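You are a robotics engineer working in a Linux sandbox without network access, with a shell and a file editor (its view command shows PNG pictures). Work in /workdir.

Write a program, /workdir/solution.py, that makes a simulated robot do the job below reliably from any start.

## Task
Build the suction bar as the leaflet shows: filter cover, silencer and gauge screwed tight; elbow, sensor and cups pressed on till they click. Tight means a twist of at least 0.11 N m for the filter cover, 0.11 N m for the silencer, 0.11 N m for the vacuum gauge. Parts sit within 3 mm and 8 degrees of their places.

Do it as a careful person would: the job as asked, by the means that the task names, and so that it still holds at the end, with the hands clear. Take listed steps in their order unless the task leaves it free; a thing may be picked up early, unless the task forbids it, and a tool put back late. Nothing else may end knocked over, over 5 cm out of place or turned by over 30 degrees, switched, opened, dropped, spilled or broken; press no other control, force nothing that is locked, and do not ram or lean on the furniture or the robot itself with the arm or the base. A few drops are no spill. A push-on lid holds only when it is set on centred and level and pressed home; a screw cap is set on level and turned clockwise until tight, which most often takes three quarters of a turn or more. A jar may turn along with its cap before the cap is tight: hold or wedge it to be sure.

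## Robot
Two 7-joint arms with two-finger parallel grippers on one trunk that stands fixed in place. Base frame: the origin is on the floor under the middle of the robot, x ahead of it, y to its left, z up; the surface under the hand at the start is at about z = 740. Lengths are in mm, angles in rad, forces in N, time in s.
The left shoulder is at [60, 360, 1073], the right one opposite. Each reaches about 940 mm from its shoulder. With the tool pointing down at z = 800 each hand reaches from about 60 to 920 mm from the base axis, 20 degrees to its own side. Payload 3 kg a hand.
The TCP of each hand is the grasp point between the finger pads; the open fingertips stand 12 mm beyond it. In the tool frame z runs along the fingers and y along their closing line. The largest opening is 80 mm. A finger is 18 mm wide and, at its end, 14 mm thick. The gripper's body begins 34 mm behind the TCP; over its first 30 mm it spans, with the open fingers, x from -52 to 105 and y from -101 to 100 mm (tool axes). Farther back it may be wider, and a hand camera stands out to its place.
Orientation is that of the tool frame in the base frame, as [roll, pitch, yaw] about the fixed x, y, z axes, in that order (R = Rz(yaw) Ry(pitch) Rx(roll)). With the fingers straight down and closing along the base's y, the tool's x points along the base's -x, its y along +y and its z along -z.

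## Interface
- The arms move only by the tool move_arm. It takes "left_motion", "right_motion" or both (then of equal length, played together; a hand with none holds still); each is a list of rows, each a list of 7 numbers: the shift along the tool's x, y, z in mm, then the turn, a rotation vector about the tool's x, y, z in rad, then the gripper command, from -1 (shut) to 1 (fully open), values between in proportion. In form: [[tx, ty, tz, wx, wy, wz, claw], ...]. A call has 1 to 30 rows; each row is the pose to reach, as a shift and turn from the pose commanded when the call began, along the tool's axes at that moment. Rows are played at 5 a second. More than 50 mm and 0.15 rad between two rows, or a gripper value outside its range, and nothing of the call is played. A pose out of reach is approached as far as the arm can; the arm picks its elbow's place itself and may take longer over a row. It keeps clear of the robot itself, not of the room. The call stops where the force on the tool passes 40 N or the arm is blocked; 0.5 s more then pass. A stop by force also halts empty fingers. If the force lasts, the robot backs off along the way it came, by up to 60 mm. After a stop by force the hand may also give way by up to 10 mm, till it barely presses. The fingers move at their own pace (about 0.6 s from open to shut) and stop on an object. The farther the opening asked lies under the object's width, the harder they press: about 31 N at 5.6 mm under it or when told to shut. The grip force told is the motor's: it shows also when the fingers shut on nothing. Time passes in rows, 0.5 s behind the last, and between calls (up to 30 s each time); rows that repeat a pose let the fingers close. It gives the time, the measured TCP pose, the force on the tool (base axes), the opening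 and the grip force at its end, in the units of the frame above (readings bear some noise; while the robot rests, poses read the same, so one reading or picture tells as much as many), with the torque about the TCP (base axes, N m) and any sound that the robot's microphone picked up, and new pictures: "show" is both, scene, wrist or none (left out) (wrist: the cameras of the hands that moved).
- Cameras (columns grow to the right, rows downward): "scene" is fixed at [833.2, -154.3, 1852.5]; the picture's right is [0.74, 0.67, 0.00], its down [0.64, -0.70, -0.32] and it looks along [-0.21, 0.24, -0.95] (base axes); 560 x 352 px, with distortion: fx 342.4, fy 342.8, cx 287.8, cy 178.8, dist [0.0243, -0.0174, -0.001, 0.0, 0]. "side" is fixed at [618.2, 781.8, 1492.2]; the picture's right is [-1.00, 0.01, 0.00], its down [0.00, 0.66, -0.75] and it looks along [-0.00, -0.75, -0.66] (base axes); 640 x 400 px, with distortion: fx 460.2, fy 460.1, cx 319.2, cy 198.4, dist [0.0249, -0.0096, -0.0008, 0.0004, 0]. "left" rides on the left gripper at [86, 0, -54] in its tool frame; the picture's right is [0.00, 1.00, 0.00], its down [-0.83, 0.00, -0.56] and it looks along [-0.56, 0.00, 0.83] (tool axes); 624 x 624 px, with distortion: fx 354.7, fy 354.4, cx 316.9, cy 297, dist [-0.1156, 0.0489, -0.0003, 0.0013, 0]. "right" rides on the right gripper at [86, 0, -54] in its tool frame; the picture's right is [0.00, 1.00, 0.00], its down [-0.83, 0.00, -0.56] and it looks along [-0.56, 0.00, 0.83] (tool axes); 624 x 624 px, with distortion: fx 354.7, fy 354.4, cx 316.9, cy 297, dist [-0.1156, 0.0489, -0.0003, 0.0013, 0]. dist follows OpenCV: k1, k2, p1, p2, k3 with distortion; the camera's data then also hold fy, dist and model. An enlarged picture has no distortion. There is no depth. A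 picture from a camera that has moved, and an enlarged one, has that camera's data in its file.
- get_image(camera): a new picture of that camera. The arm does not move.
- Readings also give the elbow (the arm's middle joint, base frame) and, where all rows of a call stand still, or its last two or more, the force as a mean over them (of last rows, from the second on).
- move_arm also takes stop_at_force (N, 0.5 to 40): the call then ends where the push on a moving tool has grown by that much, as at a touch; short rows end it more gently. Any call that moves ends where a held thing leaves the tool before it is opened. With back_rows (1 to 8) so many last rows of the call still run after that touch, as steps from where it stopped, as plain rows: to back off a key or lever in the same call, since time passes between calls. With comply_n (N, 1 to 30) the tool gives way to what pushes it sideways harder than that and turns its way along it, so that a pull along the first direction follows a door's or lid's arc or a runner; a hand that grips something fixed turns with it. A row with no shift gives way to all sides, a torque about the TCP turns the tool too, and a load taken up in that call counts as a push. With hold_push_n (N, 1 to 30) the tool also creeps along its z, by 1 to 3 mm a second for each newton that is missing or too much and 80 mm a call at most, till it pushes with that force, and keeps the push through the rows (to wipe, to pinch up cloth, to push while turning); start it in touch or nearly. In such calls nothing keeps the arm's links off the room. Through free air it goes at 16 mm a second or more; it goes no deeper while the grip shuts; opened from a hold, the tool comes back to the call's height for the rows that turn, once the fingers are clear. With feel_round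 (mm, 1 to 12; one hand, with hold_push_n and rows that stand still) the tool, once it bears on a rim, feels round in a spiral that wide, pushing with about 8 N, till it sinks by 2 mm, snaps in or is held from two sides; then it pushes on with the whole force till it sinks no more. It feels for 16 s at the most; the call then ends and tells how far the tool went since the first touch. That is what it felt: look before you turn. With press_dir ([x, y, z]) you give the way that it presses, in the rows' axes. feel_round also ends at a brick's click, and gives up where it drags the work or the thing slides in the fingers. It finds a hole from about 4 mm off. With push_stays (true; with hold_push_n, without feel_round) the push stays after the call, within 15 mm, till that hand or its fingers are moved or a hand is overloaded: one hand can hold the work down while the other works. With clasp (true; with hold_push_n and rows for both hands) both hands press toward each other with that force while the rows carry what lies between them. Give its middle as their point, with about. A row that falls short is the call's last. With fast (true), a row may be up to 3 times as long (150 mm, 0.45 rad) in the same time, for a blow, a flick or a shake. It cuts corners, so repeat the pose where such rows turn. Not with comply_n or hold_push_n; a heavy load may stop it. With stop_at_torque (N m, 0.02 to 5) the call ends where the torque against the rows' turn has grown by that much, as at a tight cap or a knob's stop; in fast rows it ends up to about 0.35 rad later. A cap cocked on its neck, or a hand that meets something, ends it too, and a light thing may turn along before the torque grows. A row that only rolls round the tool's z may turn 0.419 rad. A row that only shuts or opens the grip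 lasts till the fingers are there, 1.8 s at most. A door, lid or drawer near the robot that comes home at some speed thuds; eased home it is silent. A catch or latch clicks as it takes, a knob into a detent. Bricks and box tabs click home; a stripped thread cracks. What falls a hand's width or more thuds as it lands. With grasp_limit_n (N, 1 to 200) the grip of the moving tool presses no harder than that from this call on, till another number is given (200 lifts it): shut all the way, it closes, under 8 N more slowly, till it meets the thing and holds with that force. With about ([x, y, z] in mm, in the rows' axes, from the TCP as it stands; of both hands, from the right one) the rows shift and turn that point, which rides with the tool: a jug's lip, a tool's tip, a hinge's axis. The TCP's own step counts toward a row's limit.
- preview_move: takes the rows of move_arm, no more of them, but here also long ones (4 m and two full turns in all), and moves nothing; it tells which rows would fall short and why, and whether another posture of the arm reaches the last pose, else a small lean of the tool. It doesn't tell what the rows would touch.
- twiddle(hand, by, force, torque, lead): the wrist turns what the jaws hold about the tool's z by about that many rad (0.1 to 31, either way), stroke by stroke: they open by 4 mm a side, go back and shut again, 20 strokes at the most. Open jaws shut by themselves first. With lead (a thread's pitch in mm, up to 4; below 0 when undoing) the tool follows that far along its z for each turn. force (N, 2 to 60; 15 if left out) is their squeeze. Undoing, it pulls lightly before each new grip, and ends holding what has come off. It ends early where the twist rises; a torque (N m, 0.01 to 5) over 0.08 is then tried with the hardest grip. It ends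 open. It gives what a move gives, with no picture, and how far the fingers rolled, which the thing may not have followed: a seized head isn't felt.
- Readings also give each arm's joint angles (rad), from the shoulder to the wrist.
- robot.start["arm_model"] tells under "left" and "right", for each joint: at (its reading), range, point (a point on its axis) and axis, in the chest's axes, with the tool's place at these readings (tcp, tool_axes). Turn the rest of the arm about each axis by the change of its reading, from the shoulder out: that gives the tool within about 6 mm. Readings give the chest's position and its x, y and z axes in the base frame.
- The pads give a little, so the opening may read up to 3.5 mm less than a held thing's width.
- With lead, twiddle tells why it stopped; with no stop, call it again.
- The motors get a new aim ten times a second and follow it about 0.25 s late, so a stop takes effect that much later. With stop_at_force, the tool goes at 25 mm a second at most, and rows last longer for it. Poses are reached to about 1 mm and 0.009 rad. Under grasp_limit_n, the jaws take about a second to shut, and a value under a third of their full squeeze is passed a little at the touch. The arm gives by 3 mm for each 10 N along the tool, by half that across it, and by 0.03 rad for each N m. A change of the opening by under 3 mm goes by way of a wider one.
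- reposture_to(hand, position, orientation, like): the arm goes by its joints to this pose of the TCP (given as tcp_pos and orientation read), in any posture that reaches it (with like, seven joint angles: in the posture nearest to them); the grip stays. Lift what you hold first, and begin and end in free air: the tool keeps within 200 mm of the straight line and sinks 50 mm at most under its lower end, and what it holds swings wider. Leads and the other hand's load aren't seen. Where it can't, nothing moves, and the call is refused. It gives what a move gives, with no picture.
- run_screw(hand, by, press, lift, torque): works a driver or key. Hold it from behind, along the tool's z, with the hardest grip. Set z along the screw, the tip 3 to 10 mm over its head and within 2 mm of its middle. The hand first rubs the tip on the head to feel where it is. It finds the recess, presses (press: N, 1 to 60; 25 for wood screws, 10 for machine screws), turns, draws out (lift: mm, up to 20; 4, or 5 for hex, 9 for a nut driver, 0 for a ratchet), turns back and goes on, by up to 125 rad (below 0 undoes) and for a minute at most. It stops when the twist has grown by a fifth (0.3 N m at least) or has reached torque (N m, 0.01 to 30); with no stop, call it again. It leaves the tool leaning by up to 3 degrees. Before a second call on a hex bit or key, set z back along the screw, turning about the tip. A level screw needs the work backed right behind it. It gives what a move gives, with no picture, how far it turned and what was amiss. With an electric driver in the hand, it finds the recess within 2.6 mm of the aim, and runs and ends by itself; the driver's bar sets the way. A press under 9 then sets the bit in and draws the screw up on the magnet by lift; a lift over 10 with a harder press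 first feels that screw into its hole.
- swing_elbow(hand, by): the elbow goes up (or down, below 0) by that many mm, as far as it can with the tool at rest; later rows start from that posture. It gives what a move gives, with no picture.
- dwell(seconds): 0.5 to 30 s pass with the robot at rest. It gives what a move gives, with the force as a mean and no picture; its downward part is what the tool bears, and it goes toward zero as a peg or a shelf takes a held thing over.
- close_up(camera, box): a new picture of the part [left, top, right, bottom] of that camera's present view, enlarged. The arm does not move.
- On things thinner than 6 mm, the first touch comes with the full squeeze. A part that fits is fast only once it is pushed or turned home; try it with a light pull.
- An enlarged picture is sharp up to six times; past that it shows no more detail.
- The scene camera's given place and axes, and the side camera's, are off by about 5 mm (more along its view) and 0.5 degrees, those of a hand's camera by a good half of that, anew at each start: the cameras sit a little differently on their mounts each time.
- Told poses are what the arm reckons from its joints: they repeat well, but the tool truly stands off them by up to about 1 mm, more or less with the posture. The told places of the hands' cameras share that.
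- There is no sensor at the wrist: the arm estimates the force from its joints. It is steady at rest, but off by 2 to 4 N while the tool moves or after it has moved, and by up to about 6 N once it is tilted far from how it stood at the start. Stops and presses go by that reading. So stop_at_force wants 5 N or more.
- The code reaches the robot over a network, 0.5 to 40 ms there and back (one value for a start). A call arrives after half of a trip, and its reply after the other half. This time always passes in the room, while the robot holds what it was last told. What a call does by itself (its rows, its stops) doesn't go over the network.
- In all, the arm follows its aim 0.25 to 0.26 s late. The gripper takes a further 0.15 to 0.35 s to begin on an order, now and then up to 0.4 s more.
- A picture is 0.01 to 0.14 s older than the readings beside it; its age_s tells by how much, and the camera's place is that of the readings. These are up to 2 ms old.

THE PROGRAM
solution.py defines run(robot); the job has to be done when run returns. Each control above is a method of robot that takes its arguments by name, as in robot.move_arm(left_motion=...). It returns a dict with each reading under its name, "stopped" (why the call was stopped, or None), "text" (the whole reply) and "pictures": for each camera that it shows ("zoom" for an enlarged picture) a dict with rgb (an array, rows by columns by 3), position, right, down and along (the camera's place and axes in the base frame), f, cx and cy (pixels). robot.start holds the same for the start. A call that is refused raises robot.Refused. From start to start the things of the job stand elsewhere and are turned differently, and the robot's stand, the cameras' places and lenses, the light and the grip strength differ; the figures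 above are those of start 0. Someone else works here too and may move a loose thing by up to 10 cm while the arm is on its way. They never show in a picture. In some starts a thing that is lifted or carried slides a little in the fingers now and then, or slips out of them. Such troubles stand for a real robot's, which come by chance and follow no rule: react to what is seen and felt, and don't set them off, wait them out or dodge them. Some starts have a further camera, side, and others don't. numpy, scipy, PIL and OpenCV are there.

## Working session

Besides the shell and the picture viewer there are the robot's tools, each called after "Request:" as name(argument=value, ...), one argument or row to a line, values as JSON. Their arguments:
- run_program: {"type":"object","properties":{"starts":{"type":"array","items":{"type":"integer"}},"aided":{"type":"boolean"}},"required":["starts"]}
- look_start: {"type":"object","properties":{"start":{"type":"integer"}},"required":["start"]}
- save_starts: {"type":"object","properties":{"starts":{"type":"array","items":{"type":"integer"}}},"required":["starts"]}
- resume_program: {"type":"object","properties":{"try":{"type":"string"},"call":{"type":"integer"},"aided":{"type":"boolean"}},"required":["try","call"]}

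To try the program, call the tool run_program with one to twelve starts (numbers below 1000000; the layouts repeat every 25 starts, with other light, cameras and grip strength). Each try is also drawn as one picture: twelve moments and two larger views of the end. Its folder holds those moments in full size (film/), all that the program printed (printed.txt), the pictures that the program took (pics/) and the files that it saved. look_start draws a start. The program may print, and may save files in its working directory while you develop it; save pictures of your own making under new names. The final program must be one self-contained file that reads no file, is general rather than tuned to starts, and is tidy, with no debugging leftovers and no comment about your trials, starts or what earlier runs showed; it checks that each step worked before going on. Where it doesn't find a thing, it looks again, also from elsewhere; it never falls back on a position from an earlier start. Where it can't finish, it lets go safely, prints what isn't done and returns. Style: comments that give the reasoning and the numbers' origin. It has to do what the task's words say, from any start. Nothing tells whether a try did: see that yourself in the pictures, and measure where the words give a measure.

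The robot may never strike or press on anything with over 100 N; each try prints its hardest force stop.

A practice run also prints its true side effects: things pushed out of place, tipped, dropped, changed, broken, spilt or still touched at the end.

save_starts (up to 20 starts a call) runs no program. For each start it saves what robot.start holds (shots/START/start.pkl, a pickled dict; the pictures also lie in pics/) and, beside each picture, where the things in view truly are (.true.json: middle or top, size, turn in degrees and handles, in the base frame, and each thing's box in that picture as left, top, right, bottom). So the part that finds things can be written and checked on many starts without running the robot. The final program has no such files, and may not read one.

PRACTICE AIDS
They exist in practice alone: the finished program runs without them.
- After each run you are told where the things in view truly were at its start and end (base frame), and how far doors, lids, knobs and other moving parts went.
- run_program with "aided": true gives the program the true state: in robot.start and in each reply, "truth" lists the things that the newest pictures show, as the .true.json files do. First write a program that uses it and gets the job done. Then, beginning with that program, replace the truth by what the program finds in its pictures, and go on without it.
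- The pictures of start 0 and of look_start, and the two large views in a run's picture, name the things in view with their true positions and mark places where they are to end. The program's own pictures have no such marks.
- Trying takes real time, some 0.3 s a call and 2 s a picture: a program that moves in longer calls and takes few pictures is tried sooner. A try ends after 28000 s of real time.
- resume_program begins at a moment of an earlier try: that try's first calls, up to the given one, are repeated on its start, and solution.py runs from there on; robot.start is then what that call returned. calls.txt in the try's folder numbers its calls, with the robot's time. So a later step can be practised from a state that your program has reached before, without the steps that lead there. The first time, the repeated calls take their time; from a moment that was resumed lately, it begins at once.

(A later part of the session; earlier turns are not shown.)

```bash
cd /workdir && cat src/c_vision.py
```

```text
# -------------------------------------------------------------------- seeing

STILL = np.zeros((1, 3))  # as a list of shifts to try: none at all


class View:
    """A picture with its camera. screens are (shape, pose) pairs that stand in its way."""

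    def __init__(self, picture, mount=np.eye(4), screens=(), white=None):
        axes = np.c_[picture["right"], picture["down"], picture["along"]]
        self.told = pose(picture["position"], Rotation.from_matrix(axes).as_matrix())
        self.T = self.told @ mount
        self.screens = list(screens)
        self.focal = np.array([picture["f"], picture.get("fy", picture["f"])])
        self.centre = np.array([picture["cx"], picture["cy"]]) - 0.5  # told from a pixel's corner
        self.distortion = picture.get("dist", np.zeros(5))
        self.image = cv2.GaussianBlur(np.asarray(picture["rgb"], np.float32), (0, 0), 0.8)
        self.size = np.array(self.image.shape[1::-1])
        # Most of a picture is plain, so its median slope is that of the camera's grain.
        self.grain = max(0.5, float(np.median(norm(np.diff(self.image[::5], axis=1)))))
        self.white = self.table_colour() if white is None else white
        self.maps = {}

    @property
    def eye(self):
        return self.T[:3, 3]

    def table_colour(self):
        """The table makes up the brighter part of the colourless pixels."""
        pixels = self.image[::4, ::4].reshape(-1, 3)
        tint = np.ptp(pixels, axis=1) / (pixels.mean(1) + 1)
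        pixels = pixels[tint <= max(0.25, np.percentile(tint, 10))]
        order = np.argsort(pixels.mean(1))
        return np.median(pixels[order[int(0.6 * len(order)):int(0.9 * len(order))]], axis=0) + 1

    def project(self, points):
        p = (np.asarray(points, float) - self.eye) @ self.T[:3, :3]
        depth = np.maximum(p[..., 2], 1.0)
        x, y = np.clip(p[..., 0] / depth, -3, 3), np.clip(p[..., 1] / depth, -3, 3)
        k1, k2, p1, p2, k3 = self.distortion
        r2 = x * x + y * y
        gain = 1 + r2 * (k1 + r2 * (k2 + r2 * k3))
        bent = [x * gain + 2 * p1 * x * y + p2 * (r2 + 2 * x * x),
                y * gain + 2 * p2 * x * y + p1 * (r2 + 2 * y * y)]
        return np.stack(bent, -1) * self.focal + self.centre

    def scale(self, point):
        """Pixels per mm at a point."""
        return self.focal[0] / norm(point - self.eye)

    def holds(self, pixels):
        return ((pixels > 2) & (pixels < self.size - 3)).all(-1)

    def shows(self, points, others=()):
        """Which points are in the picture, and 1.5 mm clear of whatever stands before them."""
        shown = self.holds(self.project(points))
        for shape, T in [*self.screens, *others]:
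            back = inverse(T)
            shown &= ~shape.hides(apply(back, points), apply(back, self.eye), 1.5)
        return shown

    def read(self, values, pixels):
        """A map's values at the nearest pixels, zero outside the picture."""
        pixels = pixels.astype(np.float32)
        return cv2.remap(values, pixels, None, cv2.INTER_NEAREST, borderValue=0)

    def colour(self, name):
        """How well each pixel, from 0 to 1, fits one of the COLOURS."""
        if name == "ribbed":
            return self.ribbed
        if name not in self.maps:
            hue, saturations, brightnesses = COLOURS[name]
            h, s, v = self.tones
            miss = ((s - np.clip(s, *saturations)) / 0.05) ** 2 + (np.log(v / np.clip(v, *brightnesses)) / 0.25) ** 2
            if hue is not None:
                # The paler a colour, the more a tint of the light shifts its hue.
                miss += ((np.abs(wrap(h - hue, 360)) - 3 - 1.6 / np.maximum(s, 0.1)).clip(0) / 4) ** 2
            self.maps[name] = np.exp(-miss).astype(np.float32)
        return self.maps[name]

    @cached_property
    def tones(self):
        return cv2.split(cv2.cvtColor((self.image / self.white + 0.02).astype(np.float32), cv2.COLOR_RGB2HSV))

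    @cached_property
    def busy(self):
        """From 0 to 1, how much the brightness ripples within a millimetre or two."""
        grey, mm = self.image.mean(2), self.focal[0] / 200
        mean = cv2.GaussianBlur(grey, (0, 0), 1 + 0.8 * mm)
        return cv2.GaussianBlur(np.minimum(np.abs(grey - mean) / (0.06 * mean + self.grain), 1), (0, 0), 1 + mm)

    @cached_property
    def ribbed(self):
        """A spring has no colour of its own, but it ripples all over."""
        steel = cv2.GaussianBlur(self.colour("steel"), (0, 0), 1 + self.focal[0] / 200)
        return np.clip(2.5 * self.busy - 0.9, 0, 1) * steel

    def edge_field(self, blur):
        """Edges as vectors of twice their normal's angle, so that clutter sums to nothing."""
        blur = max(0.5, round(2 * blur) / 2)
        if blur not in self.maps:
            smooth = cv2.GaussianBlur(self.image, (0, 0), blur)
            gx, gy = (cv2.Sobel(smooth, -1, *order, scale=1 / 8) for order in ((1, 0), (0, 1)))
            xx, yy, xy = (np.einsum("ijk,ijk->ij", a, b) for a, b in ((gx, gx), (gy, gy), (gx, gy)))
            slope = np.sqrt(xx + yy) + 1e-6
            # Measured against its surroundings, a faint edge counts nearly as much as a bold one.
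            nearby = cv2.GaussianBlur(slope, (0, 0), 3 * blur + 1.5) + self.grain / (0.5 + blur)
            strength = np.clip(slope / nearby - 0.5, 0, 1) / slope ** 2
            self.maps[blur] = np.dstack([(xx - yy) * strength, 2 * xy * strength])
        return self.maps[blur]

    def outline(self, shape, T, others, step):
        """The edge points of a thing at T that show, their pixels, and the normals there."""
        points, directions = shape.edges(apply(inverse(T), self.eye), step)
        world = apply(T, points)
        shown = self.shows(world, others)
        world, directions = world[shown], directions[shown] @ T[:3, :3].T
        pixels = self.project(world)
        tangents = self.project(world + 0.01 * directions) - pixels
        return world, pixels, tangents[:, ::-1] * (-1, 1) / (norm(tangents)[:, None] + 1e-12)

    def moved_pixels(self, points, shifts):
        """Pixels of the points under each of many small shifts: shifts by points by 2."""
        pixels = self.project(points)
        slopes = self.project(points + np.eye(3)[:, None]) - pixels
        return pixels + (shifts @ slopes.reshape(3, -1)).reshape(len(shifts), -1, 2)

    def edge_match(self, shape, T, shifts, others, coarse):
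        """How well the edges match under each shift, if they may be coarse mm off."""
        points, _, normals = self.outline(shape, T, others, max(1.0, 2 * coarse))
        if len(points) < 8:
            return np.zeros(len(shifts))
        field = self.edge_field(coarse * self.scale(T[:3, 3]))
        nx, ny = normals.T
        wanted = np.c_[nx * nx - ny * ny, 2 * nx * ny].ravel()
        batches = np.array_split(shifts, 1 + len(shifts) * len(points) // 500000)  # to spare memory
        return np.concatenate([self.read(field, self.moved_pixels(points, batch)).reshape(len(batch), -1) @ wanted
                               for batch in batches]) / len(points)

    def colour_match(self, kind, T, shifts):
        """How well all of a part's patches that face the camera match, under each shift."""
        eye = apply(inverse(T), self.eye)
        steep = (eye[2] - kind.height / 2) / norm(eye - kind.height / 2 * UP)
        in_sight = {"side": abs(steep) < 0.97, "neck": -0.9 < steep < 0.55,
                    "top": steep > 0.45, "foot": steep < -0.45, "always": True}
        patches, matches = [patch for patch in kind.patches if in_sight[patch[1]]], []
        for colour, group in itertools.groupby(patches, FIRST):
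            for _, where, points in group:
                points = apply(T @ spin(bearing(eye)) if where in ("side", "neck") else T, points)
                matches.append(self.read(self.colour(colour), self.moved_pixels(points, shifts)).mean(1))
            if np.max(matches) < 0.3:
                break
        if np.max(matches, initial=0) < 0.3:
            return np.zeros(len(shifts))
        # A gleam may wash out any one patch.
        return np.exp(np.log(0.15 + 0.85 * np.minimum(1.3 * np.array(matches), 1)).mean(0))

    def nearest_edges(self, pixels, normals, reach):
        """How far along each normal the likeliest edge lies, and how far to trust it."""
        steps = span(reach + 1.5, 0.5)
        lines = pixels[:, None] + steps[:, None] * normals[:, None]
        tangents = normals[:, None, ::-1] * (-1, 1)
        profile = np.mean([cv2.remap(self.image, (lines + aside * tangents).astype(np.float32), None,
                                     cv2.INTER_CUBIC, borderMode=cv2.BORDER_REPLICATE)
                           for aside in (-1.5, 0, 1.5)], axis=0)
        slope = norm(profile[:, 2:] - profile[:, :-2])
        before, here, after, steps = slope[:, :-2], slope[:, 1:-1], slope[:, 2:], steps[2:-2]
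        merit = ((here >= before) & (here > after)) * np.sqrt(here) * np.exp(-(steps / reach) ** 2)
        best = np.arange(len(pixels)), merit.argmax(1)
        a, b, c = before[best], here[best], after[best]
        between = np.clip(0.25 * (a - c) / np.minimum(a - 2 * b + c, -1e-6), -0.25, 0.25)
        return steps[best[1]] + between, np.clip(b / self.grain / 2 - 0.8, 0, 1) * (merit[best] > 0)


def fit(views, shape, T, spread, others=(), reach=1.5, frame=None, expected=None):
    """Move a thing from T till its edges lie on those of the views.

    spread says how far it may shift and turn from the expected pose, along and about the axes
    of frame; reach is how many mm its edges may be off at first. Gives the pose, and the share
    of its edges that are really there.
    """
    frame = pose(T[:3, 3]) if frame is None else frame
    expected = T if expected is None else expected
    stiffness = np.diag(np.array(spread, float) ** -2)
    for reach in [*np.geomspace(reach, 0.35, 6), 0.35]:
        rows = []
        for view in views:
            scale = view.scale(T[:3, 3])
            points, pixels, normals = view.outline(shape, T, others, max(0.7, 3 / scale))
            if len(points) < 8:
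                continue
            limit = max(1.2, reach * np.median(view.scale(points)))
            miss, trust = view.nearest_edges(pixels, normals, limit)
            pull = ((view.project(points + 0.01 * np.eye(3)[:, None]) - pixels) * normals).sum(2).T / 0.01
            pull = pull @ frame[:3, :3]
            lever = np.cross(apply(inverse(frame), points), pull)
            rows.append(np.c_[np.c_[pull, lever, miss] / limit, trust])
        if not rows:
            return T, 0.0
        rows = np.vstack(rows)
        slopes, miss, trust = rows[:, :6], rows[:, 6], rows[:, 7]
        so_far = inverse(frame) @ T @ inverse(expected) @ frame
        so_far, step = np.r_[so_far[:3, 3], rotvec(so_far)], np.zeros(6)
        for _ in range(5):
            # Stray edges get little weight; neighbours err alike, so each counts for little.
            weighted = slopes.T * trust / (1 + ((miss - slopes @ step) / 0.5) ** 2) ** 2
            step = np.linalg.solve(weighted @ slopes + stiffness, weighted @ miss - stiffness @ so_far)
        T = frame @ pose(step[:3], step[3:]) @ inverse(frame) @ T
    return T, float(np.mean(trust * np.exp(-((miss - slopes @ step) / 0.6) ** 2)))


def best_matches(views, shape, poses, shifts, others, coarse, count=1):
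    """The best few of all the poses under all the shifts, at most one for each pose."""
    found = []
    for T in poses:
        match = sum(view.edge_match(shape, T, shifts, others, coarse) for view in views)
        found.append((match.max(), pose(shifts[match.argmax()]) @ T))
    return [T for _, T in sorted(found, key=FIRST, reverse=True)[:count]]


def spot_bar(view):
    """Rough pose of the bar from its red top, and how far that patch is from the bar's size."""
    x, y = np.arange(200, 1200, 2), np.arange(-800, 800, 2)  # all that the arms can reach
    plane = grid(x, y, [TABLE + BAR_SIZE[2]]).reshape(len(x), len(y), 3)
    red = (view.read(view.colour("red"), view.project(plane)) > 0.4).astype(np.uint8)
    red = cv2.morphologyEx(red, cv2.MORPH_OPEN, np.ones((3, 3)))
    count, labels, stats, _ = cv2.connectedComponentsWithStats(red)
    if count < 2:
        return np.inf, None
    patch = plane[labels == 1 + np.argmax(stats[1:, cv2.CC_STAT_AREA])][:, :2]
    middle, sides, degrees = cv2.minAreaRect(patch.astype(np.float32))
    yaw = wrap(np.radians(degrees + 90 * (sides[0] > sides[1])), np.pi)
    return norm(np.sort(sides) - BAR_SIZE[:2]), pose((*middle, TABLE), yaw * UP)


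def find_bar(view, near):
    """The bar's pose in a view, from a guess some 25 mm off, and the share of edges found."""
    poses = [near @ spin(end + yaw) for end in (0, np.pi) for yaw in span(0.06, 0.02)]
    guesses = best_matches([view], BAR, poses, grid(span(27, 3), span(27, 3), [0]), (), 2.0, count=3)
    poses = [T @ spin(yaw) for T in guesses for yaw in span(0.01, 0.01)]
    guesses = best_matches([view], BAR, poses, grid(span(6, 1.5), span(6, 1.5), span(4, 2)), (), 1.0, count=3)
    fits = [fit([view], BAR, T, (5, 5, 5, 0.01, 0.01, 0.03), reach=3) for T in guesses]
    return max(fits, key=SECOND)


def find_pads(view, tool):
    """Where the open pads seem to be, from the tool's told pose, and the share of their edges found."""
    view = copy.copy(view)
    view.screens = []
    shifts = grid(span(9, 0.6), span(9, 0.6), span(14, 1)) @ view.T[:3, :3].T
    [T] = best_matches([view], PADS, [tool], shifts, (), 0.3)
    return fit([view], PADS, T, (9, 9, 9, 0.005, 0.005, 0.005), reach=0.8)


def calibrate(sightings):
    """The bar's pose and each hand camera's true mount, from (hand, view, bar as seen there).

    The bar stands still, so it has to come out in one place from all sides, and the pads have to
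    come out on the tool.
    """
    hands = list(dict.fromkeys(hand for hand, _, _ in sightings))
    rough = sightings[-1][2]
    rough = pose((*rough[:2, 3], TABLE), bearing(rough[:3, 0]) * UP)
    on_bar, on_pads = [], []
    for hand, view, T in sightings:
        points = view.outline(BAR, T, (), 12)[0]
        on_bar.append((hands.index(hand), view.told, apply(inverse(T), points), apply(inverse(view.T), points)))
        T, quality = find_pads(view, view.told @ inverse(hand.camera))
        if quality > 0.7:
            on_pads.append((hands.index(hand), hand.camera, apply(inverse(view.T), T[:3, 3])))

    def unpack(x):
        return rough @ pose(x[:3], x[3] * UP), [pose(m[:3], m[3:]) for m in x[4:].reshape(-1, 6)]

    # What the task says of the mounts; a told pose is good to about half a millimetre.
    spread = np.array([50, 50, 0.7, 0.1] + [2, 2, 4, 0.004, 0.004, 0.004] * len(hands))

    def misses(x):
        bar, mounts = unpack(x)
        rows = [(apply(told @ mounts[i], seen) - apply(bar, points)).ravel() / 0.5 / np.sqrt(len(points))
                for i, told, points, seen in on_bar]
        rows += [apply(camera @ mounts[i], seen) / 0.2 for i, camera, seen in on_pads]
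        return np.concatenate([*rows, x / spread])

    bar, mounts = unpack(least_squares(misses, 0 * spread, x_scale=spread).x)
    return bar, dict(zip(hands, mounts))


def rests(kind, fallen, count=24):
    """Poses in which a part rests on z = 0 with its middle over the origin, in count headings where those matter."""
    poses = [spin(turn) for turn in around(count) if turn == 0 or turn < kind.period]
    for up in kind.ups if fallen else ():
        T = pose(turn=(0, -np.arccos(up[2]), 0)) @ spin(-np.arctan2(up[1], up[0]))
        T = pose((*-kind.middle(T)[:2], -kind.lowest(T))) @ T
        poses += [spin(turn) @ T for turn in around(count if kind.period or up[2] > -0.9 else 1)]
    return poses


def close_to(point, things):
    """Those of the (shape, pose) things that may stand in the way of a look at a point."""
    return [(shape, T) for shape, T in things if norm(T[:2, 3] - point[:2]) < (260 if shape is BAR else 75)]


def spot_parts(view, kind, poses, centre, radius, levels, others):
    """Parts of a kind within about radius of centre, as (merit, pose), the best first.

    poses are the rests to try, and levels(point) the heights on which a part may rest there.
    """
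    shifts = grid(span(15, 1.5), span(15, 1.5), [0])
    tiles = grid(span(radius + 14, 30), span(radius + 14, 30), [0]) + (*centre[:2], 0)
    tiles[:, 2] = [np.mean(levels(tile)) for tile in tiles]
    middles = tiles + kind.middle(poses[-1])
    # Only near an edge and near its most telling colour is it worth matching a part.
    nearby = np.ones([int(50 * np.median(view.scale(middles)))] * 2)
    hints = np.minimum(cv2.dilate(cv2.blur(view.colour(kind.patches[0][0]), (3, 3)), nearby),
                       cv2.dilate(view.busy, nearby))
    guesses = []
    for tile, rest in itertools.product(tiles[view.read(hints, view.project(middles)[None])[0] > 0.35], poses):
        T = pose(tile) @ rest
        match = view.colour_match(kind, T, shifts)
        likely = np.flatnonzero(match > 0.25)
        if len(likely):
            match = match[likely] * view.edge_match(kind.shape, T, shifts[likely], (), 0.8)
            guesses.append((match.max(), pose(shifts[likely[match.argmax()]]) @ T))
    guesses.sort(key=FIRST, reverse=True)
    found = []
    while guesses and guesses[0][0] > 0.06 and len(found) < 6:
        place = kind.middle(guesses[0][1])
        here = [T for _, T in guesses if norm(kind.middle(T) - place) < 15][:2 + len(poses) // 6]
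        guesses = [guess for guess in guesses if norm(kind.middle(guess[1]) - place) >= 15]
        # Along the line of sight, a part's size tells on which level it rests.
        sight = (view.eye - place) / (view.eye - place)[2]
        fits = [examine(view, kind, pose(sight * (level - kind.lowest(T))) @ T, close_to(place, others))
                for T in here for level in levels(place)]
        found.append(max(fits, key=FIRST))
    return sorted(found, key=FIRST, reverse=True)


def settle(view, kind, T, others, headings=(0,)):
    """Slide a part about on its level, by up to 3 mm, and turn it, to where its edges match best."""
    shifts = grid(span(3, 0.5), span(3, 0.5), [0])
    if len(headings) > 1:
        poses = [turn_about(kind.middle(T), heading * UP) @ T for heading in headings]
        [T] = best_matches([view], kind.shape, poses, shifts, others, 0.75)
    return best_matches([view], kind.shape, [T @ spin(turn) for turn in around(kind.phases)], shifts, others, 0.3)[0]


def merit_of(view, kind, T, others, quality, credit=0.0):
    """From 0 to 1, how well a fitted part's edges and colours match; its colours are credited with so much at least."""
    edges = max(0, view.edge_match(kind.shape, T, STILL, others, 0.3)[0])
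    return max(credit, view.colour_match(kind, T, STILL)[0]) * np.sqrt(quality * edges)


def share_shown(view, kind, T, others):
    return view.shows(apply(T, kind.shape.cloud), others).mean()


def examine(view, kind, T, others, credit=0.0):
    """Fit a part that rests near T. Gives its merit and its pose."""
    def screens():
        return [*others, *[(kind.stand, T)] * bool(kind.stand and slant(T) < 0.1)]

    T = settle(view, kind, T, screens(), span(0.1, 0.1) if kind.period or abs(T[2, 2]) < 0.99 else [0])
    T, quality = fit([view], kind.shape, T, (3, 3, 2, 0.002, 0.002, 0.3), screens(), 0.8, pose(kind.middle(T)))
    return merit_of(view, kind, T, screens(), quality, credit) * min(1, share_shown(view, kind, T, others) / 0.6), T


def recognise(views, kind, T, levels, others):
    """Fit a part that lies near T, in whatever way, to views from several sides. Gives its merit and its pose."""
    def polished(guess):
        [guess] = best_matches(views, kind.shape, [guess], grid(*[span(7.5, 1.25)] * 3), others, 0.9)
        poses = [guess @ spin(turn) for turn in around(kind.phases)]
        [guess] = best_matches(views, kind.shape, poses, grid(*[span(1.5, 0.5)] * 3), others, 0.4)
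        reach = 0.8 if kind.phases > 1 else 3  # a spring's edges lie too close together for more
        guess, _ = fit(views, kind.shape, guess, (5, 5, 5, 0.3, 0.3, 0.3), others, reach, pose(kind.middle(guess)))
        merits, shares = [], [share_shown(view, kind, guess, others) for view in views]
        for view in views:  # each has the part in a slightly different place, by the arm's errors
            own, quality = fit([view], kind.shape, guess, (0.7, 0.7, 0.7, 0.01, 0.01, 0.01), others, 0.8)
            merits.append(merit_of(view, kind, own, others, quality))
        return np.dot(merits, shares) / max(sum(shares), len(views) / 2), guess

    spotted = [spot_parts(view, kind, rests(kind, True), kind.middle(T), 0, levels, others)[:2] for view in views]
    best = max(map(polished, [T, *map(SECOND, itertools.chain(*spotted))]), key=FIRST)
    # It may lie across an edge or lean on something, so it is tipped about till it convinces.
    for number, turn in enumerate(np.random.default_rng(0).normal(0, 0.2, (40, 3))):
        if number >= 5 and best[0] > 0.7:
            break
        best = max(best, polished(turn_about(kind.middle(best[1]), turn) @ best[1]), key=FIRST)
    return best


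def find_held(view, kind, T, pinch):
    """Fit a part that was at T when the pads closed on it. Gives a merit from 0 to 1, and its pose.

    pinch is the tool's frame at the pads, between which the part can only slide and swing.
    """
    line, sight = pinch[:3, 1], (kind.middle(T) - view.eye) / norm(kind.middle(T) - view.eye)
    ways = np.array([np.cross(line, sight), line, sight])

    def polished(guess):
        [guess] = best_matches([view], kind.shape, [guess], grid(span(2, 0.25), span(1, 0.25), [0]) @ ways, (), 0.2)
        frame = pose(kind.middle(guess), np.c_[np.cross(line, guess[:3, 2]), line, guess[:3, 2]])
        moved, quality = fit([view], kind.shape, guess, (3, 1, 3, 0.01, 0.1, 0.3), (), 0.8, frame)
        slid = norm(apply(moved @ inverse(T), pinch[:3, 3]) - pinch[:3, 3])
        # The farther it would have had to slide and swing, the better its edges have to match.
        return quality - 0.007 * slid - 0.2 * slant(inverse(T) @ moved), moved

    unmoved = [T @ spin(turn) for turn in around(kind.phases)]
    poses = [turn_about(pinch[:3, 3], swing * line) @ guess for guess in unmoved for swing in span(0.42, 0.07)]
    shifts = grid(span(13, 0.6), span(1.5, 0.7), span(10, 2.5)) @ ways
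    best = max(map(polished, unmoved + best_matches([view], kind.shape, poses, shifts, (), 0.4, count=6)), key=FIRST)
    # A fit sticks fast most easily in what shows least, so those ways are shaken up till it convinces.
    shakes = np.random.default_rng(0).normal(0, (5, 0.13, 2, 1.2 * (kind.phases > 1)), (120, 4))
    for number, (depth, swing, slide, turn) in enumerate(shakes):
        if number >= 10 and best[0] > 0.77:
            break
        shaken = pose(depth * sight) @ turn_about(kind.middle(best[1]), swing * line) @ best[1]
        best = max(best, polished(shaken @ pose(slide * UP, turn * UP)), key=FIRST)
    return best


def find_seated(view, kind, home, way, others):
    """Fit a part on its seat, at home or up to way above. Gives a merit from 0 to 1, and its pose.

    Colours are of no help here, as the parts mirror the red bar.
    """
    turns = [turn for turn in around(24) if turn < kind.period] or around(kind.phases)
    fits = []
    # Some of a part's rings match at other heights too, so its home has the benefit of the doubt.
    for doubt, heights in ((0, span(1.5, 0.5)), (0.1, np.arange(3, way + 1, 0.7))):
        shifts = grid(span(2.1, 0.7), span(2.1, 0.7), heights)
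        for T in best_matches([view], kind.shape, [home @ spin(turn) for turn in turns], shifts, others, 0.35, count=4):
            T, quality = fit([view], kind.shape, T, (0.7, 0.7, 2, 0.02, 0.02, 0.3), others, 0.8)
            edges = max(0, view.edge_match(kind.shape, T, STILL, others, 0.3)[0])
            fits.append((np.sqrt(quality * edges) - doubt, T))
    return max(fits, key=FIRST)


def find_leaflet(views, bar):
    """The pose of the leaflet's stand behind the bar, and the share of its lines found."""
    places = grid(span(40, 40) + 125, span(120, 40), [0])
    poses = [bar @ pose(place, yaw * UP) for place in places for yaw in span(0.45, 0.03)]
    shifts, others = grid(span(20, 4), span(20, 4), [0]), [(block(50, 180, 0, 30), bar)]
    guesses = [T @ pose((0, panels * 80.5, 0))  # one column of panels looks much like the next
               for view in views for T in best_matches([view], LEAFLET, poses, shifts, others, 2.5)
               for panels in (-1, 0, 1)]
    fits = [fit(views, LEAFLET, T, (9, 9, 1, 0.003, 0.01, 0.05), others, reach=6) for T in guesses]
    return max(fits, key=SECOND)


def find_tray(views, size, slots, parts, level):
    """The pose of a tray from any two of the parts that still stand in their slots, or None."""
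    pairs = [(np.array(at), part.T[:2, 3]) for kind, at in slots for part in parts if part.kind is kind]
    poses = [pose((*(p + q) / 2, level), (bearing(q - p) - bearing(b - a)) * UP) @ pose((*-(a + b) / 2, 0))
             for (a, p), (b, q) in itertools.combinations(pairs, 2)
             if norm(a - b) > 70 and abs(norm(a - b) - norm(p - q)) < 5]
    rim = wire(rectangle(size[0] / 2, size[1] / 2, TRAY))
    return max(poses, key=lambda T: sum(view.edge_match(rim, T, STILL, (), 2.0)[0] for view in views), default=None)


def bare_places(views, near, level):
    """Plain places within 90 mm of those in near, and so on the table: x, y and how far the nearest edge is."""
    x, y = np.arange(300, 1000, 2), np.arange(-400, 400, 2)
    plane = grid(x, y, [level]).reshape(len(x), len(y), 3)
    room = np.zeros(plane.shape[:2])
    for view in views:
        plain = view.shows(plane.reshape(-1, 3)).reshape(room.shape) & (view.read(view.busy, view.project(plane)) < 0.45)
        room = np.maximum(room, 2 * cv2.distanceTransform(plain.astype(np.uint8), cv2.DIST_L2, 5))
    places = np.dstack([plane[..., :2], room])[::3, ::3].reshape(-1, 3)
    return places[KDTree(np.reshape(near, (-1, 2))).query(places[:, :2])[0] < 90]
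```

```bash
cd /workdir && cat src/d_hand.py; cat tmp/dev.py tmp/drop.py tmp/ed.py
```

```text
# ----------------------------------------------------------------- the hands
# A stance is (x, y, z, heading, lean): the pinch point between the pads, the tool's turn about
# the vertical, and its turn about the closing line. At heading 0 the camera is on the robot's
# side of the fingers; a positive lean raises the camera. The stems lie beyond the reach of an
# upright tool, so there the tool leans outward while the part hangs upright between the pads.

PINCH = 4.0           # the pinch point lies this far beyond the TCP, 8 mm short of the fingertips
FULL_OPENING = 80.0
PLAY = 7.0            # the jaws open by this much more than a part's width to let go of it
EASY_STRETCH = 698.0  # shoulder to wrist; by the arm model the straight arm measures 719 mm
FULL_STRETCH = 715.0
ROLL_MIDDLE, ROLL_RANGE = 0.79, 2.65  # the last joint's range, less 0.2 rad at either end


def tool_axes(stances):
    """Axes of the tool, as columns, for one stance or for many."""
    stances = np.asarray(stances, float)
    return Rotation.from_euler("ZY", stances[..., 3:]).as_matrix() * (-1, 1, -1)


def tool_pose(stance):
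    axes = tool_axes(stance)
    return pose(stance[:3] - PINCH * axes[:, 2], axes)


def raised(stance, by):
    return np.asarray(stance, float) + (0, 0, by, 0, 0)


def gripper_shape(opening):
    """Fingers and body as boxes in the tool's frame; the first two are the fingertips."""
    shape = Shape()
    for half_x, half_y, z0, z1, out in ((9, 7.3, -7, 12, 7.3), (10, 6, -15, -5, 14.5), (11, 7.5, -35, -15, 18.5)):
        for sign in (-1, 1):
            shape += block(half_x, half_y, z0, z1, (0, sign * (opening / 2 + out)))
    return shape + block(19, 101, -100, -33.5)


WRIST = (block(13, 17, -80, -42, (-39, 0))     # box opposite the camera
         + block(19, 15, -85, -48, (91, 0))    # camera
         + block(30, 6, -95, -68, (50, 0))     # its stalk
         + block(60, 60, -150, -100)           # flange
         + block(140, 65, -265, -150))         # last links


def draught(stance):
    """How far the hand's lowest corner is below the pinch."""
    corners = np.array((gripper_shape(0) + WRIST).boxes) - PINCH * UP
    return (corners * -tool_axes(stance)[2]).max(1).sum(1).max()


class Hand:
    """One arm with its gripper and camera."""

    def __init__(self, robot, name):
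        self.robot, self.name, self.reply = robot, name, robot.start
        chest = pose(robot.start["chest position"], np.transpose(robot.start["chest axes"]))
        self.shoulder = apply(chest, robot.start["arm_model"][name]["point"][0])
        self.outward = 1 if name == "left" else -1
        self.mount = np.eye(4)  # from the camera as told to the camera as it really sits
        self.white = None       # the colour that the table has in its pictures
        self.opening = FULL_OPENING
        self.aim = self.T       # the pose that it was last told to take
        self.latched = False    # whether the part that it worked on last has clicked home and stayed so
        self.wide = View(robot.get_image(camera=name)["pictures"][name])
        self.camera = inverse(self.T) @ self.wide.told

    @property
    def T(self):
        turn = Rotation.from_euler("xyz", self.reply[f"{self.name}_orientation"])
        return pose(self.reply[f"{self.name}_tcp_pos"], turn.as_matrix())

    @property
    def width(self):
        return self.reply[f"{self.name}_gripper_width"]

    @property
    def heard(self):
        return str(self.reply.get("heard") or "")

    @property
    def stance(self):
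        return self.stance_of(self.T)

    def stance_of(self, T):
        heading = bearing(T[:3, 1]) - np.pi / 2
        return self.unwound(np.r_[apply(T, PINCH * UP), heading, np.arctan2(T[2, 0], -T[2, 2])])

    def roll(self, stances):
        """How far the last joint is from the middle of its range."""
        return stances[..., 3] - bearing(stances[..., :3] - self.shoulder) + self.outward * ROLL_MIDDLE

    def unwound(self, stances):
        """The same stances with the headings counted as the last joint can reach them."""
        stances = np.array(stances, float)
        roll = self.roll(stances)
        stances[..., 3] += wrap(roll) - roll
        return stances

    def stretch(self, stances):
        """Shoulder to wrist, which by the arm model is 207 mm behind the TCP and 88 mm aside."""
        axis = tool_axes(stances)[..., 2]
        arm = stances[..., :3] - (207 + PINCH) * axis - self.shoulder
        lengthwise = (arm * axis).sum(-1)
        return np.hypot(lengthwise, norm(arm - lengthwise[..., None] * axis) - 88)

    def within_reach(self, stance, limit=EASY_STRETCH):
        """The stance, drawn in toward the shoulder as far as it has to be."""
        stance = np.array(stance, float)
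        inward = self.shoulder[:2] - stance[:2]
        for _ in range(200):
            if self.stretch(stance) <= limit:
                break
            stance[:2] += 2 * inward / norm(inward)
        return stance

    def send(self, moves, **options):
        """Play rows of shift and turn from the commanded pose. Gives why the arm stopped early, or None."""
        claw = np.clip(2 * self.opening / FULL_OPENING - 1, -1, 1)
        rows = [[float(value) for value in (*move, claw)] for move in moves]
        self.reply = self.robot.move_arm(**{f"{self.name}_motion": rows}, **options)
        # A catch snaps as it takes and pops as it comes undone; the part looks the same either way.
        self.latched = (self.latched or "snap" in self.heard or "click" in self.heard) and "pop" not in self.heard
        # The commanded pose isn't told, so it is kept count of; a stop says where it leaves it.
        stopped, end = self.reply["stopped"], moves[-1]
        if stopped:
            got = inverse(self.aim) @ self.T
            got, weights = np.r_[got[:3, 3], rotvec(got)], np.array([1, 1, 1, 50, 50, 50])
            way = np.linspace([0 * got, *moves[:-1]], moves, 30).reshape(-1, 6)
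            misses = norm(np.c_[(way - got)[:, :3], wrap(way - got)[:, 3:]] * weights)
            end = way[misses.argmin()] if "row's line" in stopped and misses.min() < 3 else got
        self.aim = self.aim @ pose(end[:3], end[3:])
        return stopped

    def move(self, *stances, pace=45.0, **options):
        """Go through the stances in straight lines, pace mm to a row."""
        rows, start = [], self.stance_of(self.aim)
        for number, end in enumerate(stances):
            way = end - start
            # A row may turn 0.15 rad; a repeated row keeps the arm from cutting a corner.
            count = int(max(norm(way[:3]) / pace, norm(way[3:]) / 0.135)) + 1
            rows += rows[-1:] * (number > 0)
            rows += [self.within_reach(start + way * (i + 1) / count, FULL_STRETCH + 2) for i in range(count)]
            start = end
        for first in range(0, len(rows), 30):
            moves = [inverse(self.aim) @ tool_pose(row) for row in rows[first:first + 30]]
            if self.send([np.r_[move[:3, 3], rotvec(move)] for move in moves], **options):
                break
        return self.reply["stopped"]

    def feel(self, push):
        """Bear down on a rim with the held part and feel round for the way in."""
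        self.send([np.zeros(6)] * 2, hold_push_n=push, feel_round=3, press_dir=(-self.aim[2, :3]).tolist())
        self.aim = self.T

    def roll_to(self, stance, pace=0.4, **options):
        """Go to an upright stance by rolling about the tool's axis alone, which allows longer rows."""
        turn = self.stance_of(self.aim)[3] - stance[3]
        end = np.r_[(inverse(self.aim) @ tool_pose(stance))[:3, 3], 0, 0, turn]
        count = min(30, int(abs(turn) / pace) + 1)
        return self.send([end * (i + 1) / count for i in range(count)], **options)

    def travel(self, stance, skyline, hanging=12, via=()):
        """Go to a stance over a skyline, with hanging mm below the pinch, by way of any corners. Make sure of arriving."""
        here, stance = self.stance, self.unwound(stance)
        height = skyline + 12 + max(hanging, draught(here), draught(stance))
        way = np.array([here[:2], *via, stance[:2]])
        done = np.cumsum(norm(np.diff(way, axis=0)))
        corners = [np.r_[corner, height, (here + (stance - here) * so_far / done[-1])[3:]] for corner, so_far in zip(via, done)]
        up, down = ([raised(end, height - end[2])] * int(end[2] < height - 1) for end in (here, stance))
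        stopped = self.move(*up, *corners, *down, stance)
        if not stopped and norm(self.stance[:3] - stance[:3]) > 2.5:
            self.aim = self.T
            stopped = self.move(stance)
        if stopped or norm(self.stance[:3] - stance[:3]) > 6:
            raise Trouble(f"the {self.name} hand did not get to its place ({stopped or 'out of reach'})")
        # In free air the measured pose scatters round the commanded one, which evens out errors of count.
        miss = inverse(self.aim) @ self.T
        self.aim = self.aim @ pose(miss[:3, 3] / 3, rotvec(miss) / 3)

    def jaws(self, opening, **options):
        """Open or shut the fingers with the arm at rest."""
        self.opening = opening
        self.send([np.zeros(6)], **options)

    def outlook(self):
        """The camera as it stands now, for working out what a picture would show."""
        self.wide.T = self.T @ self.camera @ self.mount
        self.wide.screens = [(gripper_shape(self.width), self.T)]
        return self.wide

    def view(self, picture, white=None):
        # The told places of camera and tool err differently, by up to 1 mm; what counts is the tool's.
        picture = {**picture, "position": apply(self.T, self.camera[:3, 3])}
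        return View(picture, self.mount, self.outlook().screens, white)

    def look(self):
        return self.view(self.robot.get_image(camera=self.name)["pictures"][self.name])

    def look_closely(self, point, margin):
        """An enlarged picture of a point and margin mm around it."""
        wide = self.outlook()
        side = wide.size.min()
        half = np.clip(margin * wide.scale(point), side / 12, side / 2)  # sharp up to six times
        middle = np.clip(wide.project(point), half, wide.size - half)
        box = [int(value) for value in (*(middle - half), *(middle + half))]
        return self.view(self.robot.close_up(camera=self.name, box=box)["pictures"]["zoom"], self.white)


# ======================= development tail =======================
import pickle, time, sys, traceback, functools
np.set_printoptions(precision=1, suppress=True, linewidth=200)
_LOG = open('log.txt', 'w', buffering=1)
_S = dict(n=0, t=0.0, truth={}, k=0, view=None, fit=[], seat=-1)
def _log(*a): print(f"[{_S['n']:3d} {_S['t']:6.1f}]", *a, file=_LOG)
class _Robot:
    def __init__(s, r): s._r = r; s.start = r.start; s.Refused = r.Refused; s._truth(r.start)
    def _truth(s, rep):
        tr = rep.get('truth')
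        if not tr: return
        _S['rawtruth'] = tr
    def __getattr__(s, name):
        f = getattr(s._r, name)
        def call(**kw):
            _S['n'] += 1
            rep = f(**kw); _S['t'] = rep.get('clock', _S['t']); s._truth(rep)
            if name == 'move_arm':
                h = 'left' if 'left_motion' in kw else 'right'
                o = {k: v for k, v in kw.items() if 'motion' not in k}
                _log('     mv', h[0], len(kw[h + '_motion']), np.array(rep[h + '_tcp_pos']), 'yaw %.2f' % rep[h + '_orientation'][2], 'F', np.array(rep[h + '_contact_force']), 'Mz', rep[h + '_moment'][2], 'w', rep[h + '_gripper_width'], rep[h + '_gripper_force'], o or '', 'STOP ' + rep['stopped'].split('):')[-1].split(';')[0][:70] if rep['stopped'] else '', 'HEARD ' + str(rep['heard']) if rep.get('heard') else '')
            elif name not in ('get_image', 'close_up'): _log('    ', name, kw, rep['text'][:300].replace('\n', ' '))
            else: _S['pic'] = list(rep['pictures'].values())[0]
            return rep
        return call
def _overlay(view, items, text, save=True):
    im = np.clip(view.image, 0, 255).astype(np.uint8)[..., ::-1].copy()
    for k, (shape, T, others) in enumerate(items):
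        _, px, _ = view.outline(shape, T, others, max(0.7, 7 / view.scale(T[:3, 3])))
        for p in px: cv2.circle(im, tuple(int(round(x * 8)) for x in p), 9, [(0, 255, 0), (255, 0, 255)][k % 2], -1, cv2.LINE_AA, 3)
    cv2.putText(im, text, (3, 615), 0, 0.9, (0, 255, 255), 2)
    if not save: return im
    cv2.imwrite(f"o{_S['n']:03d}_{text.split()[0]}_{text.split()[1]}.jpg", im)
def _d(A, B):
    return np.r_[B[:3, 3] - A[:3, 3], np.degrees(rotvec(B @ inverse(A)))]
_fit = fit
def fit(views, shape, T, spread, others=(), *a, **k):
    R, q = _fit(views, shape, T, spread, others, *a, **k); _S['fit'].append((views[0], shape, T, R, q, others)); _S['fit'] = _S['fit'][-40:]; return R, q
_spot = spot_parts
def spot_parts(view, kind, *a, **k):
    t = time.process_time(); F = _spot(view, kind, *a, **k); _S['view'] = view; _S['found'] = F
    _log('   spot', kind.name, '%.1fs' % (time.process_time() - t), *['%.2f %s s%.0f' % (m, T[:3, 3], np.degrees(slant(T))) for m, T in F[:5] if m > .2]); return F
def _short(k): return k.name.split()[-1]
_REC = open('rec.pkl', 'wb')
def _keep(tag, **kw): pickle.dump(dict(tag=tag, n=_S['n'], truth=_S.get('rawtruth'), **{'VT': _S.get('VT'), 'pic': _S.get('pic'), **kw}), _REC); _REC.flush()
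def _wrap(cls, name):
    def deco(g):
        f = getattr(cls, name)
        setattr(cls, name, lambda self, *a, **k: g(f, self, *a, **k))
    return deco
@_wrap(Hand, 'view')
def _(f, h, *a):
    v = f(h, *a); _S['VT'] = v.T; v.pic = a[0]; return v
def _true(kind, T):
    """truth minus estimate for the nearest thing of this kind"""
    c = [t for t in _S.get('rawtruth') or [] if _short(kind) in t['name']]
    if not c: return ''
    p = apply(T, kind.shape.cloud); m = kind.middle(T) + (6 * T[:3, 1] if kind is ELBOW else 0)
    t = min(c, key=lambda t: norm(np.array(t['centre']) - m)); d = np.array(t['centre']) - m
    return f"TRUE d {d} tilt {t.get('tilt')} vs {np.degrees(slant(T)):.0f}" if norm(d) < 25 else 'TRUE far'
@_wrap(Bench, 'survey')
def _(f, b, **k):
    f(b, **k); _log('BAR', b.bar[:3, 3], rotvec(b.bar)[2].round(4), 'scenery', len(b.scenery), 'trays', len(b.trays), 'missing', [k.name for k in KINDS if b.missing(k)], 'spots', *[s.middle[:2] for s in b.berths(b.loose[-1])[:6]])
@_wrap(Job, 'attempt')
def _(f, job, seat, **k):
    _log('== SEAT', SEATS.index(seat), seat.kind.name); b = job.bench; _S['seat'] = SEATS.index(seat)
    _keep('state', pic=None, seat=SEATS.index(seat), bar=b.bar, mounts=[h.mount for h in b.hands], scenery=b.scenery, trays=b.trays, failed=list(b.failed), bare=b.bare, loose=[(p.kind.name, p.T) for p in b.loose], fitted=[(SEATS.index(s), p.T) for s, p in b.fitted.items()])
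    try: return f(job, seat, **k)
    except Trouble as e: _log('TROUBLE', e); raise
@_wrap(Bench, 'search')
def _(f, b, kind, fallen):
    _log('  SEARCH', kind.name, fallen, b.trail.get(kind, [0])[0]); f(b, kind, fallen); _log('  SEARCHED missing', b.missing(kind), *[f'{p.middle} s{np.degrees(slant(p.T)):.0f} {_true(kind, p.T)}' for p in b.loose[-1:] if p.kind is kind])
@_wrap(Bench, 'take_stock')
def _(f, b, *a): f(b, *a)
@_wrap(Bench, 'sweep')
def _(f, b, *a):
    for tile, view in f(b, *a):
        if _S['seat'] >= 0: _keep('search', kind=SEATS[_S['seat']].kind.name, VT=view.T, white=view.white, screens=view.screens[0][1], centre=tile, bar=b.bar)
        yield tile, view
_rec = recognise
def recognise(views, kind, T, levels, others):
    t = time.process_time(); m, R = _rec(views, kind, T, levels, others)
    _log('  IDENT', _short(kind), '%.2f' % m, kind.middle(R), 's%.0f' % np.degrees(slant(R)), '%.0fs' % (time.process_time() - t), _true(kind, R))
    ims = [cv2.resize(_overlay(v, [(kind.shape, R, others)], f'ident {_short(kind)} {m:.2f} s{np.degrees(slant(R)):.0f}', False), (400, 400), interpolation=cv2.INTER_AREA) for v in views]
    cv2.imwrite(f"o{_S['n']:03d}_ident_{_short(kind)}.jpg", np.hstack(ims))
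    _keep('ident', pic=None, kind=kind.name, T0=T, T=R, merit=m, views=[dict(pic=v.pic, VT=v.T, white=v.white, screens=v.screens[0][1], tag='search') for v in views]); return m, R
@_wrap(Bench, 'relocate')
def _(f, b, hand, part):
    T = part.T
    try: f(b, hand, part)
    finally:
        m = _S.get('exam', 0)
        _log('  RELOC', _short(part.kind), '%.2f' % m, part.middle, _d(T, part.T), _true(part.kind, part.T))
        _overlay(_S['view'], [(part.kind.shape, part.T, b.screens(part.T[:3, 3]))], f'reloc {_short(part.kind)} {m:.2f}')
        _keep('reloc', kind=part.kind.name, T0=T, T=part.T, mount=hand.mount, white=hand.white, hand=hand.T, w=hand.width, bar=b.bar)
@_wrap(Job, 'pick')
def _(f, job, grasp, *a, **k):
    _log('  PLAN', grasp.hand.name, 'cost %.1f' % grasp.cost, grasp.stance[:3], np.degrees(grasp.stance[3:]), 'w %.0f+%.0f' % (grasp.width, grasp.opening - grasp.width), '' if grasp.square else 'ROUGH', 'uplean %.0f' % np.degrees(upright_lean(grasp.held))); return f(job, grasp, *a, **k)
@_wrap(Bench, 'measure_held')
def _(f, b, grasp):
    H = grasp.held; t = time.process_time(); r = f(b, grasp); h = grasp.hand; part = grasp.part
    _log('  HELD', _short(part.kind), 'tool d', grasp.held[:3, 3] - H[:3, 3], 'swing %.1f' % np.degrees(upright_lean(grasp.held) - upright_lean(H)), 'q %.2f' % _S['merit'], '%.0fs' % (time.process_time() - t), _true(part.kind, grasp.carried))
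    _overlay(_S['fit'][-1][0], [(part.kind.shape, h.T @ grasp.held, ())], f"held {_short(part.kind)} {_S['merit']:.2f}")
    _keep('held', kind=part.kind.name, T0=h.T @ H, T=h.T @ grasp.held, mount=h.mount, white=h.white, hand=h.T, w=h.width, bar=b.bar); return r
_ex = examine
def examine(*a, **k): r = _ex(*a, **k); _S['exam'] = r[0]; _S['view'] = a[0]; return r
_fh, _fs = find_held, find_seated
def find_held(*a): r = _fh(*a); _S['merit'] = r[0]; return r
def find_seated(*a): r = _fs(*a); _S['seated'] = (a[0], *r, a[-1]); return r
@_wrap(Bench, 'local_bar')
def _(f, b, *a):
    r = f(b, *a); v, sh, T, R, q, o = _S['fit'][-1]; p = pose((v.eye[0], v.eye[1], 790))
    _log('  LBAR q %.2f' % q, _d(p, R @ inverse(T) @ p)); _S['lbar'] = r; return r
@_wrap(Job, 'set_on')
def _(f, job, seat):
    r = f(job, seat); _log('  SET foot-home', job.grasp.carried[:3, 3] - r[:3, 3], np.degrees(job.grasp.hand.stance[3:])); return r
@_wrap(Job, 'set_down')
def _(f, job, *d):
    if d: _log('  BERTH', d[0].middle, 's%.0f y%.0f' % (np.degrees(slant(d[0].T)), np.degrees(bearing(d[0].T[:3, 2]))))
    _S['down'] = True
    try: f(job, *d)
    finally: _S['down'] = False
@_wrap(Job, 'let_go')
def _(f, job):
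    g = job.grasp
    if _S.get('down'): _log('  DOWN', g.part.kind.middle(g.carried), 's%.0f' % np.degrees(slant(g.carried)), np.degrees(g.hand.stance[3:]))
    f(job)
@_wrap(Bench, 'inspect')
def _(f, b, hand, seat):
    part = f(b, hand, seat); v, q, R, o = _S['seated']; d = _d(b.home(seat), R)
    _log('  SEATED', _short(seat.kind), b.in_place(part), 'q %.2f' % q, d[:3], 'tilt %.1f' % np.degrees(slant(R)), 'yaw %.1f' % d[5] if seat.kind.period else '', _true(seat.kind, R)); _overlay(v, [(seat.kind.shape, R, o)], f'seated {_short(seat.kind)} {q:.2f}')
    _keep('seated', kind=seat.kind.name, seat=SEATS.index(seat), T=R, mount=hand.mount, white=hand.white, hand=hand.T, w=hand.width, bar=b.bar, lbar=_S.get('lbar')); return part
_run = run
def run(robot):
    try: _run(_Robot(robot))
    except Exception: _log(traceback.format_exc()); print(traceback.format_exc()[-600:])
    _log('TRUTH', *[f"{t['name']} {t['centre']} {t['yaw']} {t.get('tilt')};" for t in _S.get('rawtruth') or []])
    import resource; _log('END cpu', time.process_time(), 'MB', resource.getrusage(0).ru_maxrss // 1000)


# ======================= injected drops =======================
_P = 0.7
_rng = None; _done = set()
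@_wrap(Job, 'carry')
def _(f, job, stance):
    global _rng
    _rng = _rng or np.random.default_rng(int(abs(job.bench.bar[0, 3]) * 1e4))
    if _S['seat'] not in _done:
        _done.add(_S['seat']); _S['drop'] = _rng.random() < (_P * 1.4 if 8 <= _S['seat'] <= 14 else _P * 0.7)
    try: return f(job, stance)
    finally: _S['drop'] = False
@_wrap(Hand, 'send')
def _(f, hand, moves, **k):
    if not (_S.get('drop') and hand.opening == 0 and len(moves) > 3): return f(hand, moves, **k)
    _S['drop'] = False; n = int(_rng.integers(1, len(moves))); claw = (hand.width + 8) / 40 - 1
    seq = list(moves[:n + 1]) + [moves[n]] * 8
    rows = [[float(v) for v in (*m, claw if n - 1 <= i < n + 4 else -1)] for i, m in enumerate(seq)]
    hand.reply = hand.robot.move_arm(**{f"{hand.name}_motion": rows}); hand.reply['stopped'] = 'dropped on purpose'; hand.aim = hand.T
    hand.robot.dwell(seconds=2); kind = SEATS[_S['seat']].kind
    tr = hand.robot.get_image(camera='scene').get('truth') or []
    _log('  DROP', kind.name, 'at', hand.T[:3, 3], *[f"{t['centre']} t{t['tilt']}" for t in tr if _short(kind) in t['name'] and t['tilt'] > 5])
    return hand.reply['stopped']
@_wrap(Bench, 'lose')
def _(f, b, part):
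    if _S['seat'] in _done: _S['lastT'] = part.T
    f(b, part)
_lost = set()
@_wrap(Job, 'complete')
def _(f, job, seat):
    if seat.at in _lost: return
    _S['seat'] = SEATS.index(seat) or -1
    _S.pop('lastT', 0)
    try: f(job, seat)
    except Trouble as e:
        _log('GAVE UP', SEATS.index(seat), e); _lost.add(seat.at); job.grasp and job.let_go()
        b = job.bench; b.loose = [p for p in b.loose if p.kind is not seat.kind or not (p.upset or p.seat)]; b.failed.clear()
        b.fitted[seat] = Part(seat.kind, _S.get('lastT', pose((0, 0, 0))), seat)
def print(*a, file=None, _p=print):
    if file or not str(a[0]).startswith('Trouble'): _p(*a, file=file)
def sub(f,a,b,c=1):
    f='/workdir/src/'+f if '/' not in f else f
    import glob
    f=glob.glob(f+'*')[0]
    s=open(f).read(); assert a in s,(f,a); open(f,'w').write(s.replace(a,b,c))
def between(f,a,b,new):
    """replace from the start of a up to (not including) b"""
    import glob
    f=glob.glob(('/workdir/src/'+f if '/' not in f else f)+'*')[0]
    s=open(f).read(); i=s.index(a); j=s.index(b,i+len(a)) if b else len(s); open(f,'w').write(s[:i]+new+s[j:])
```

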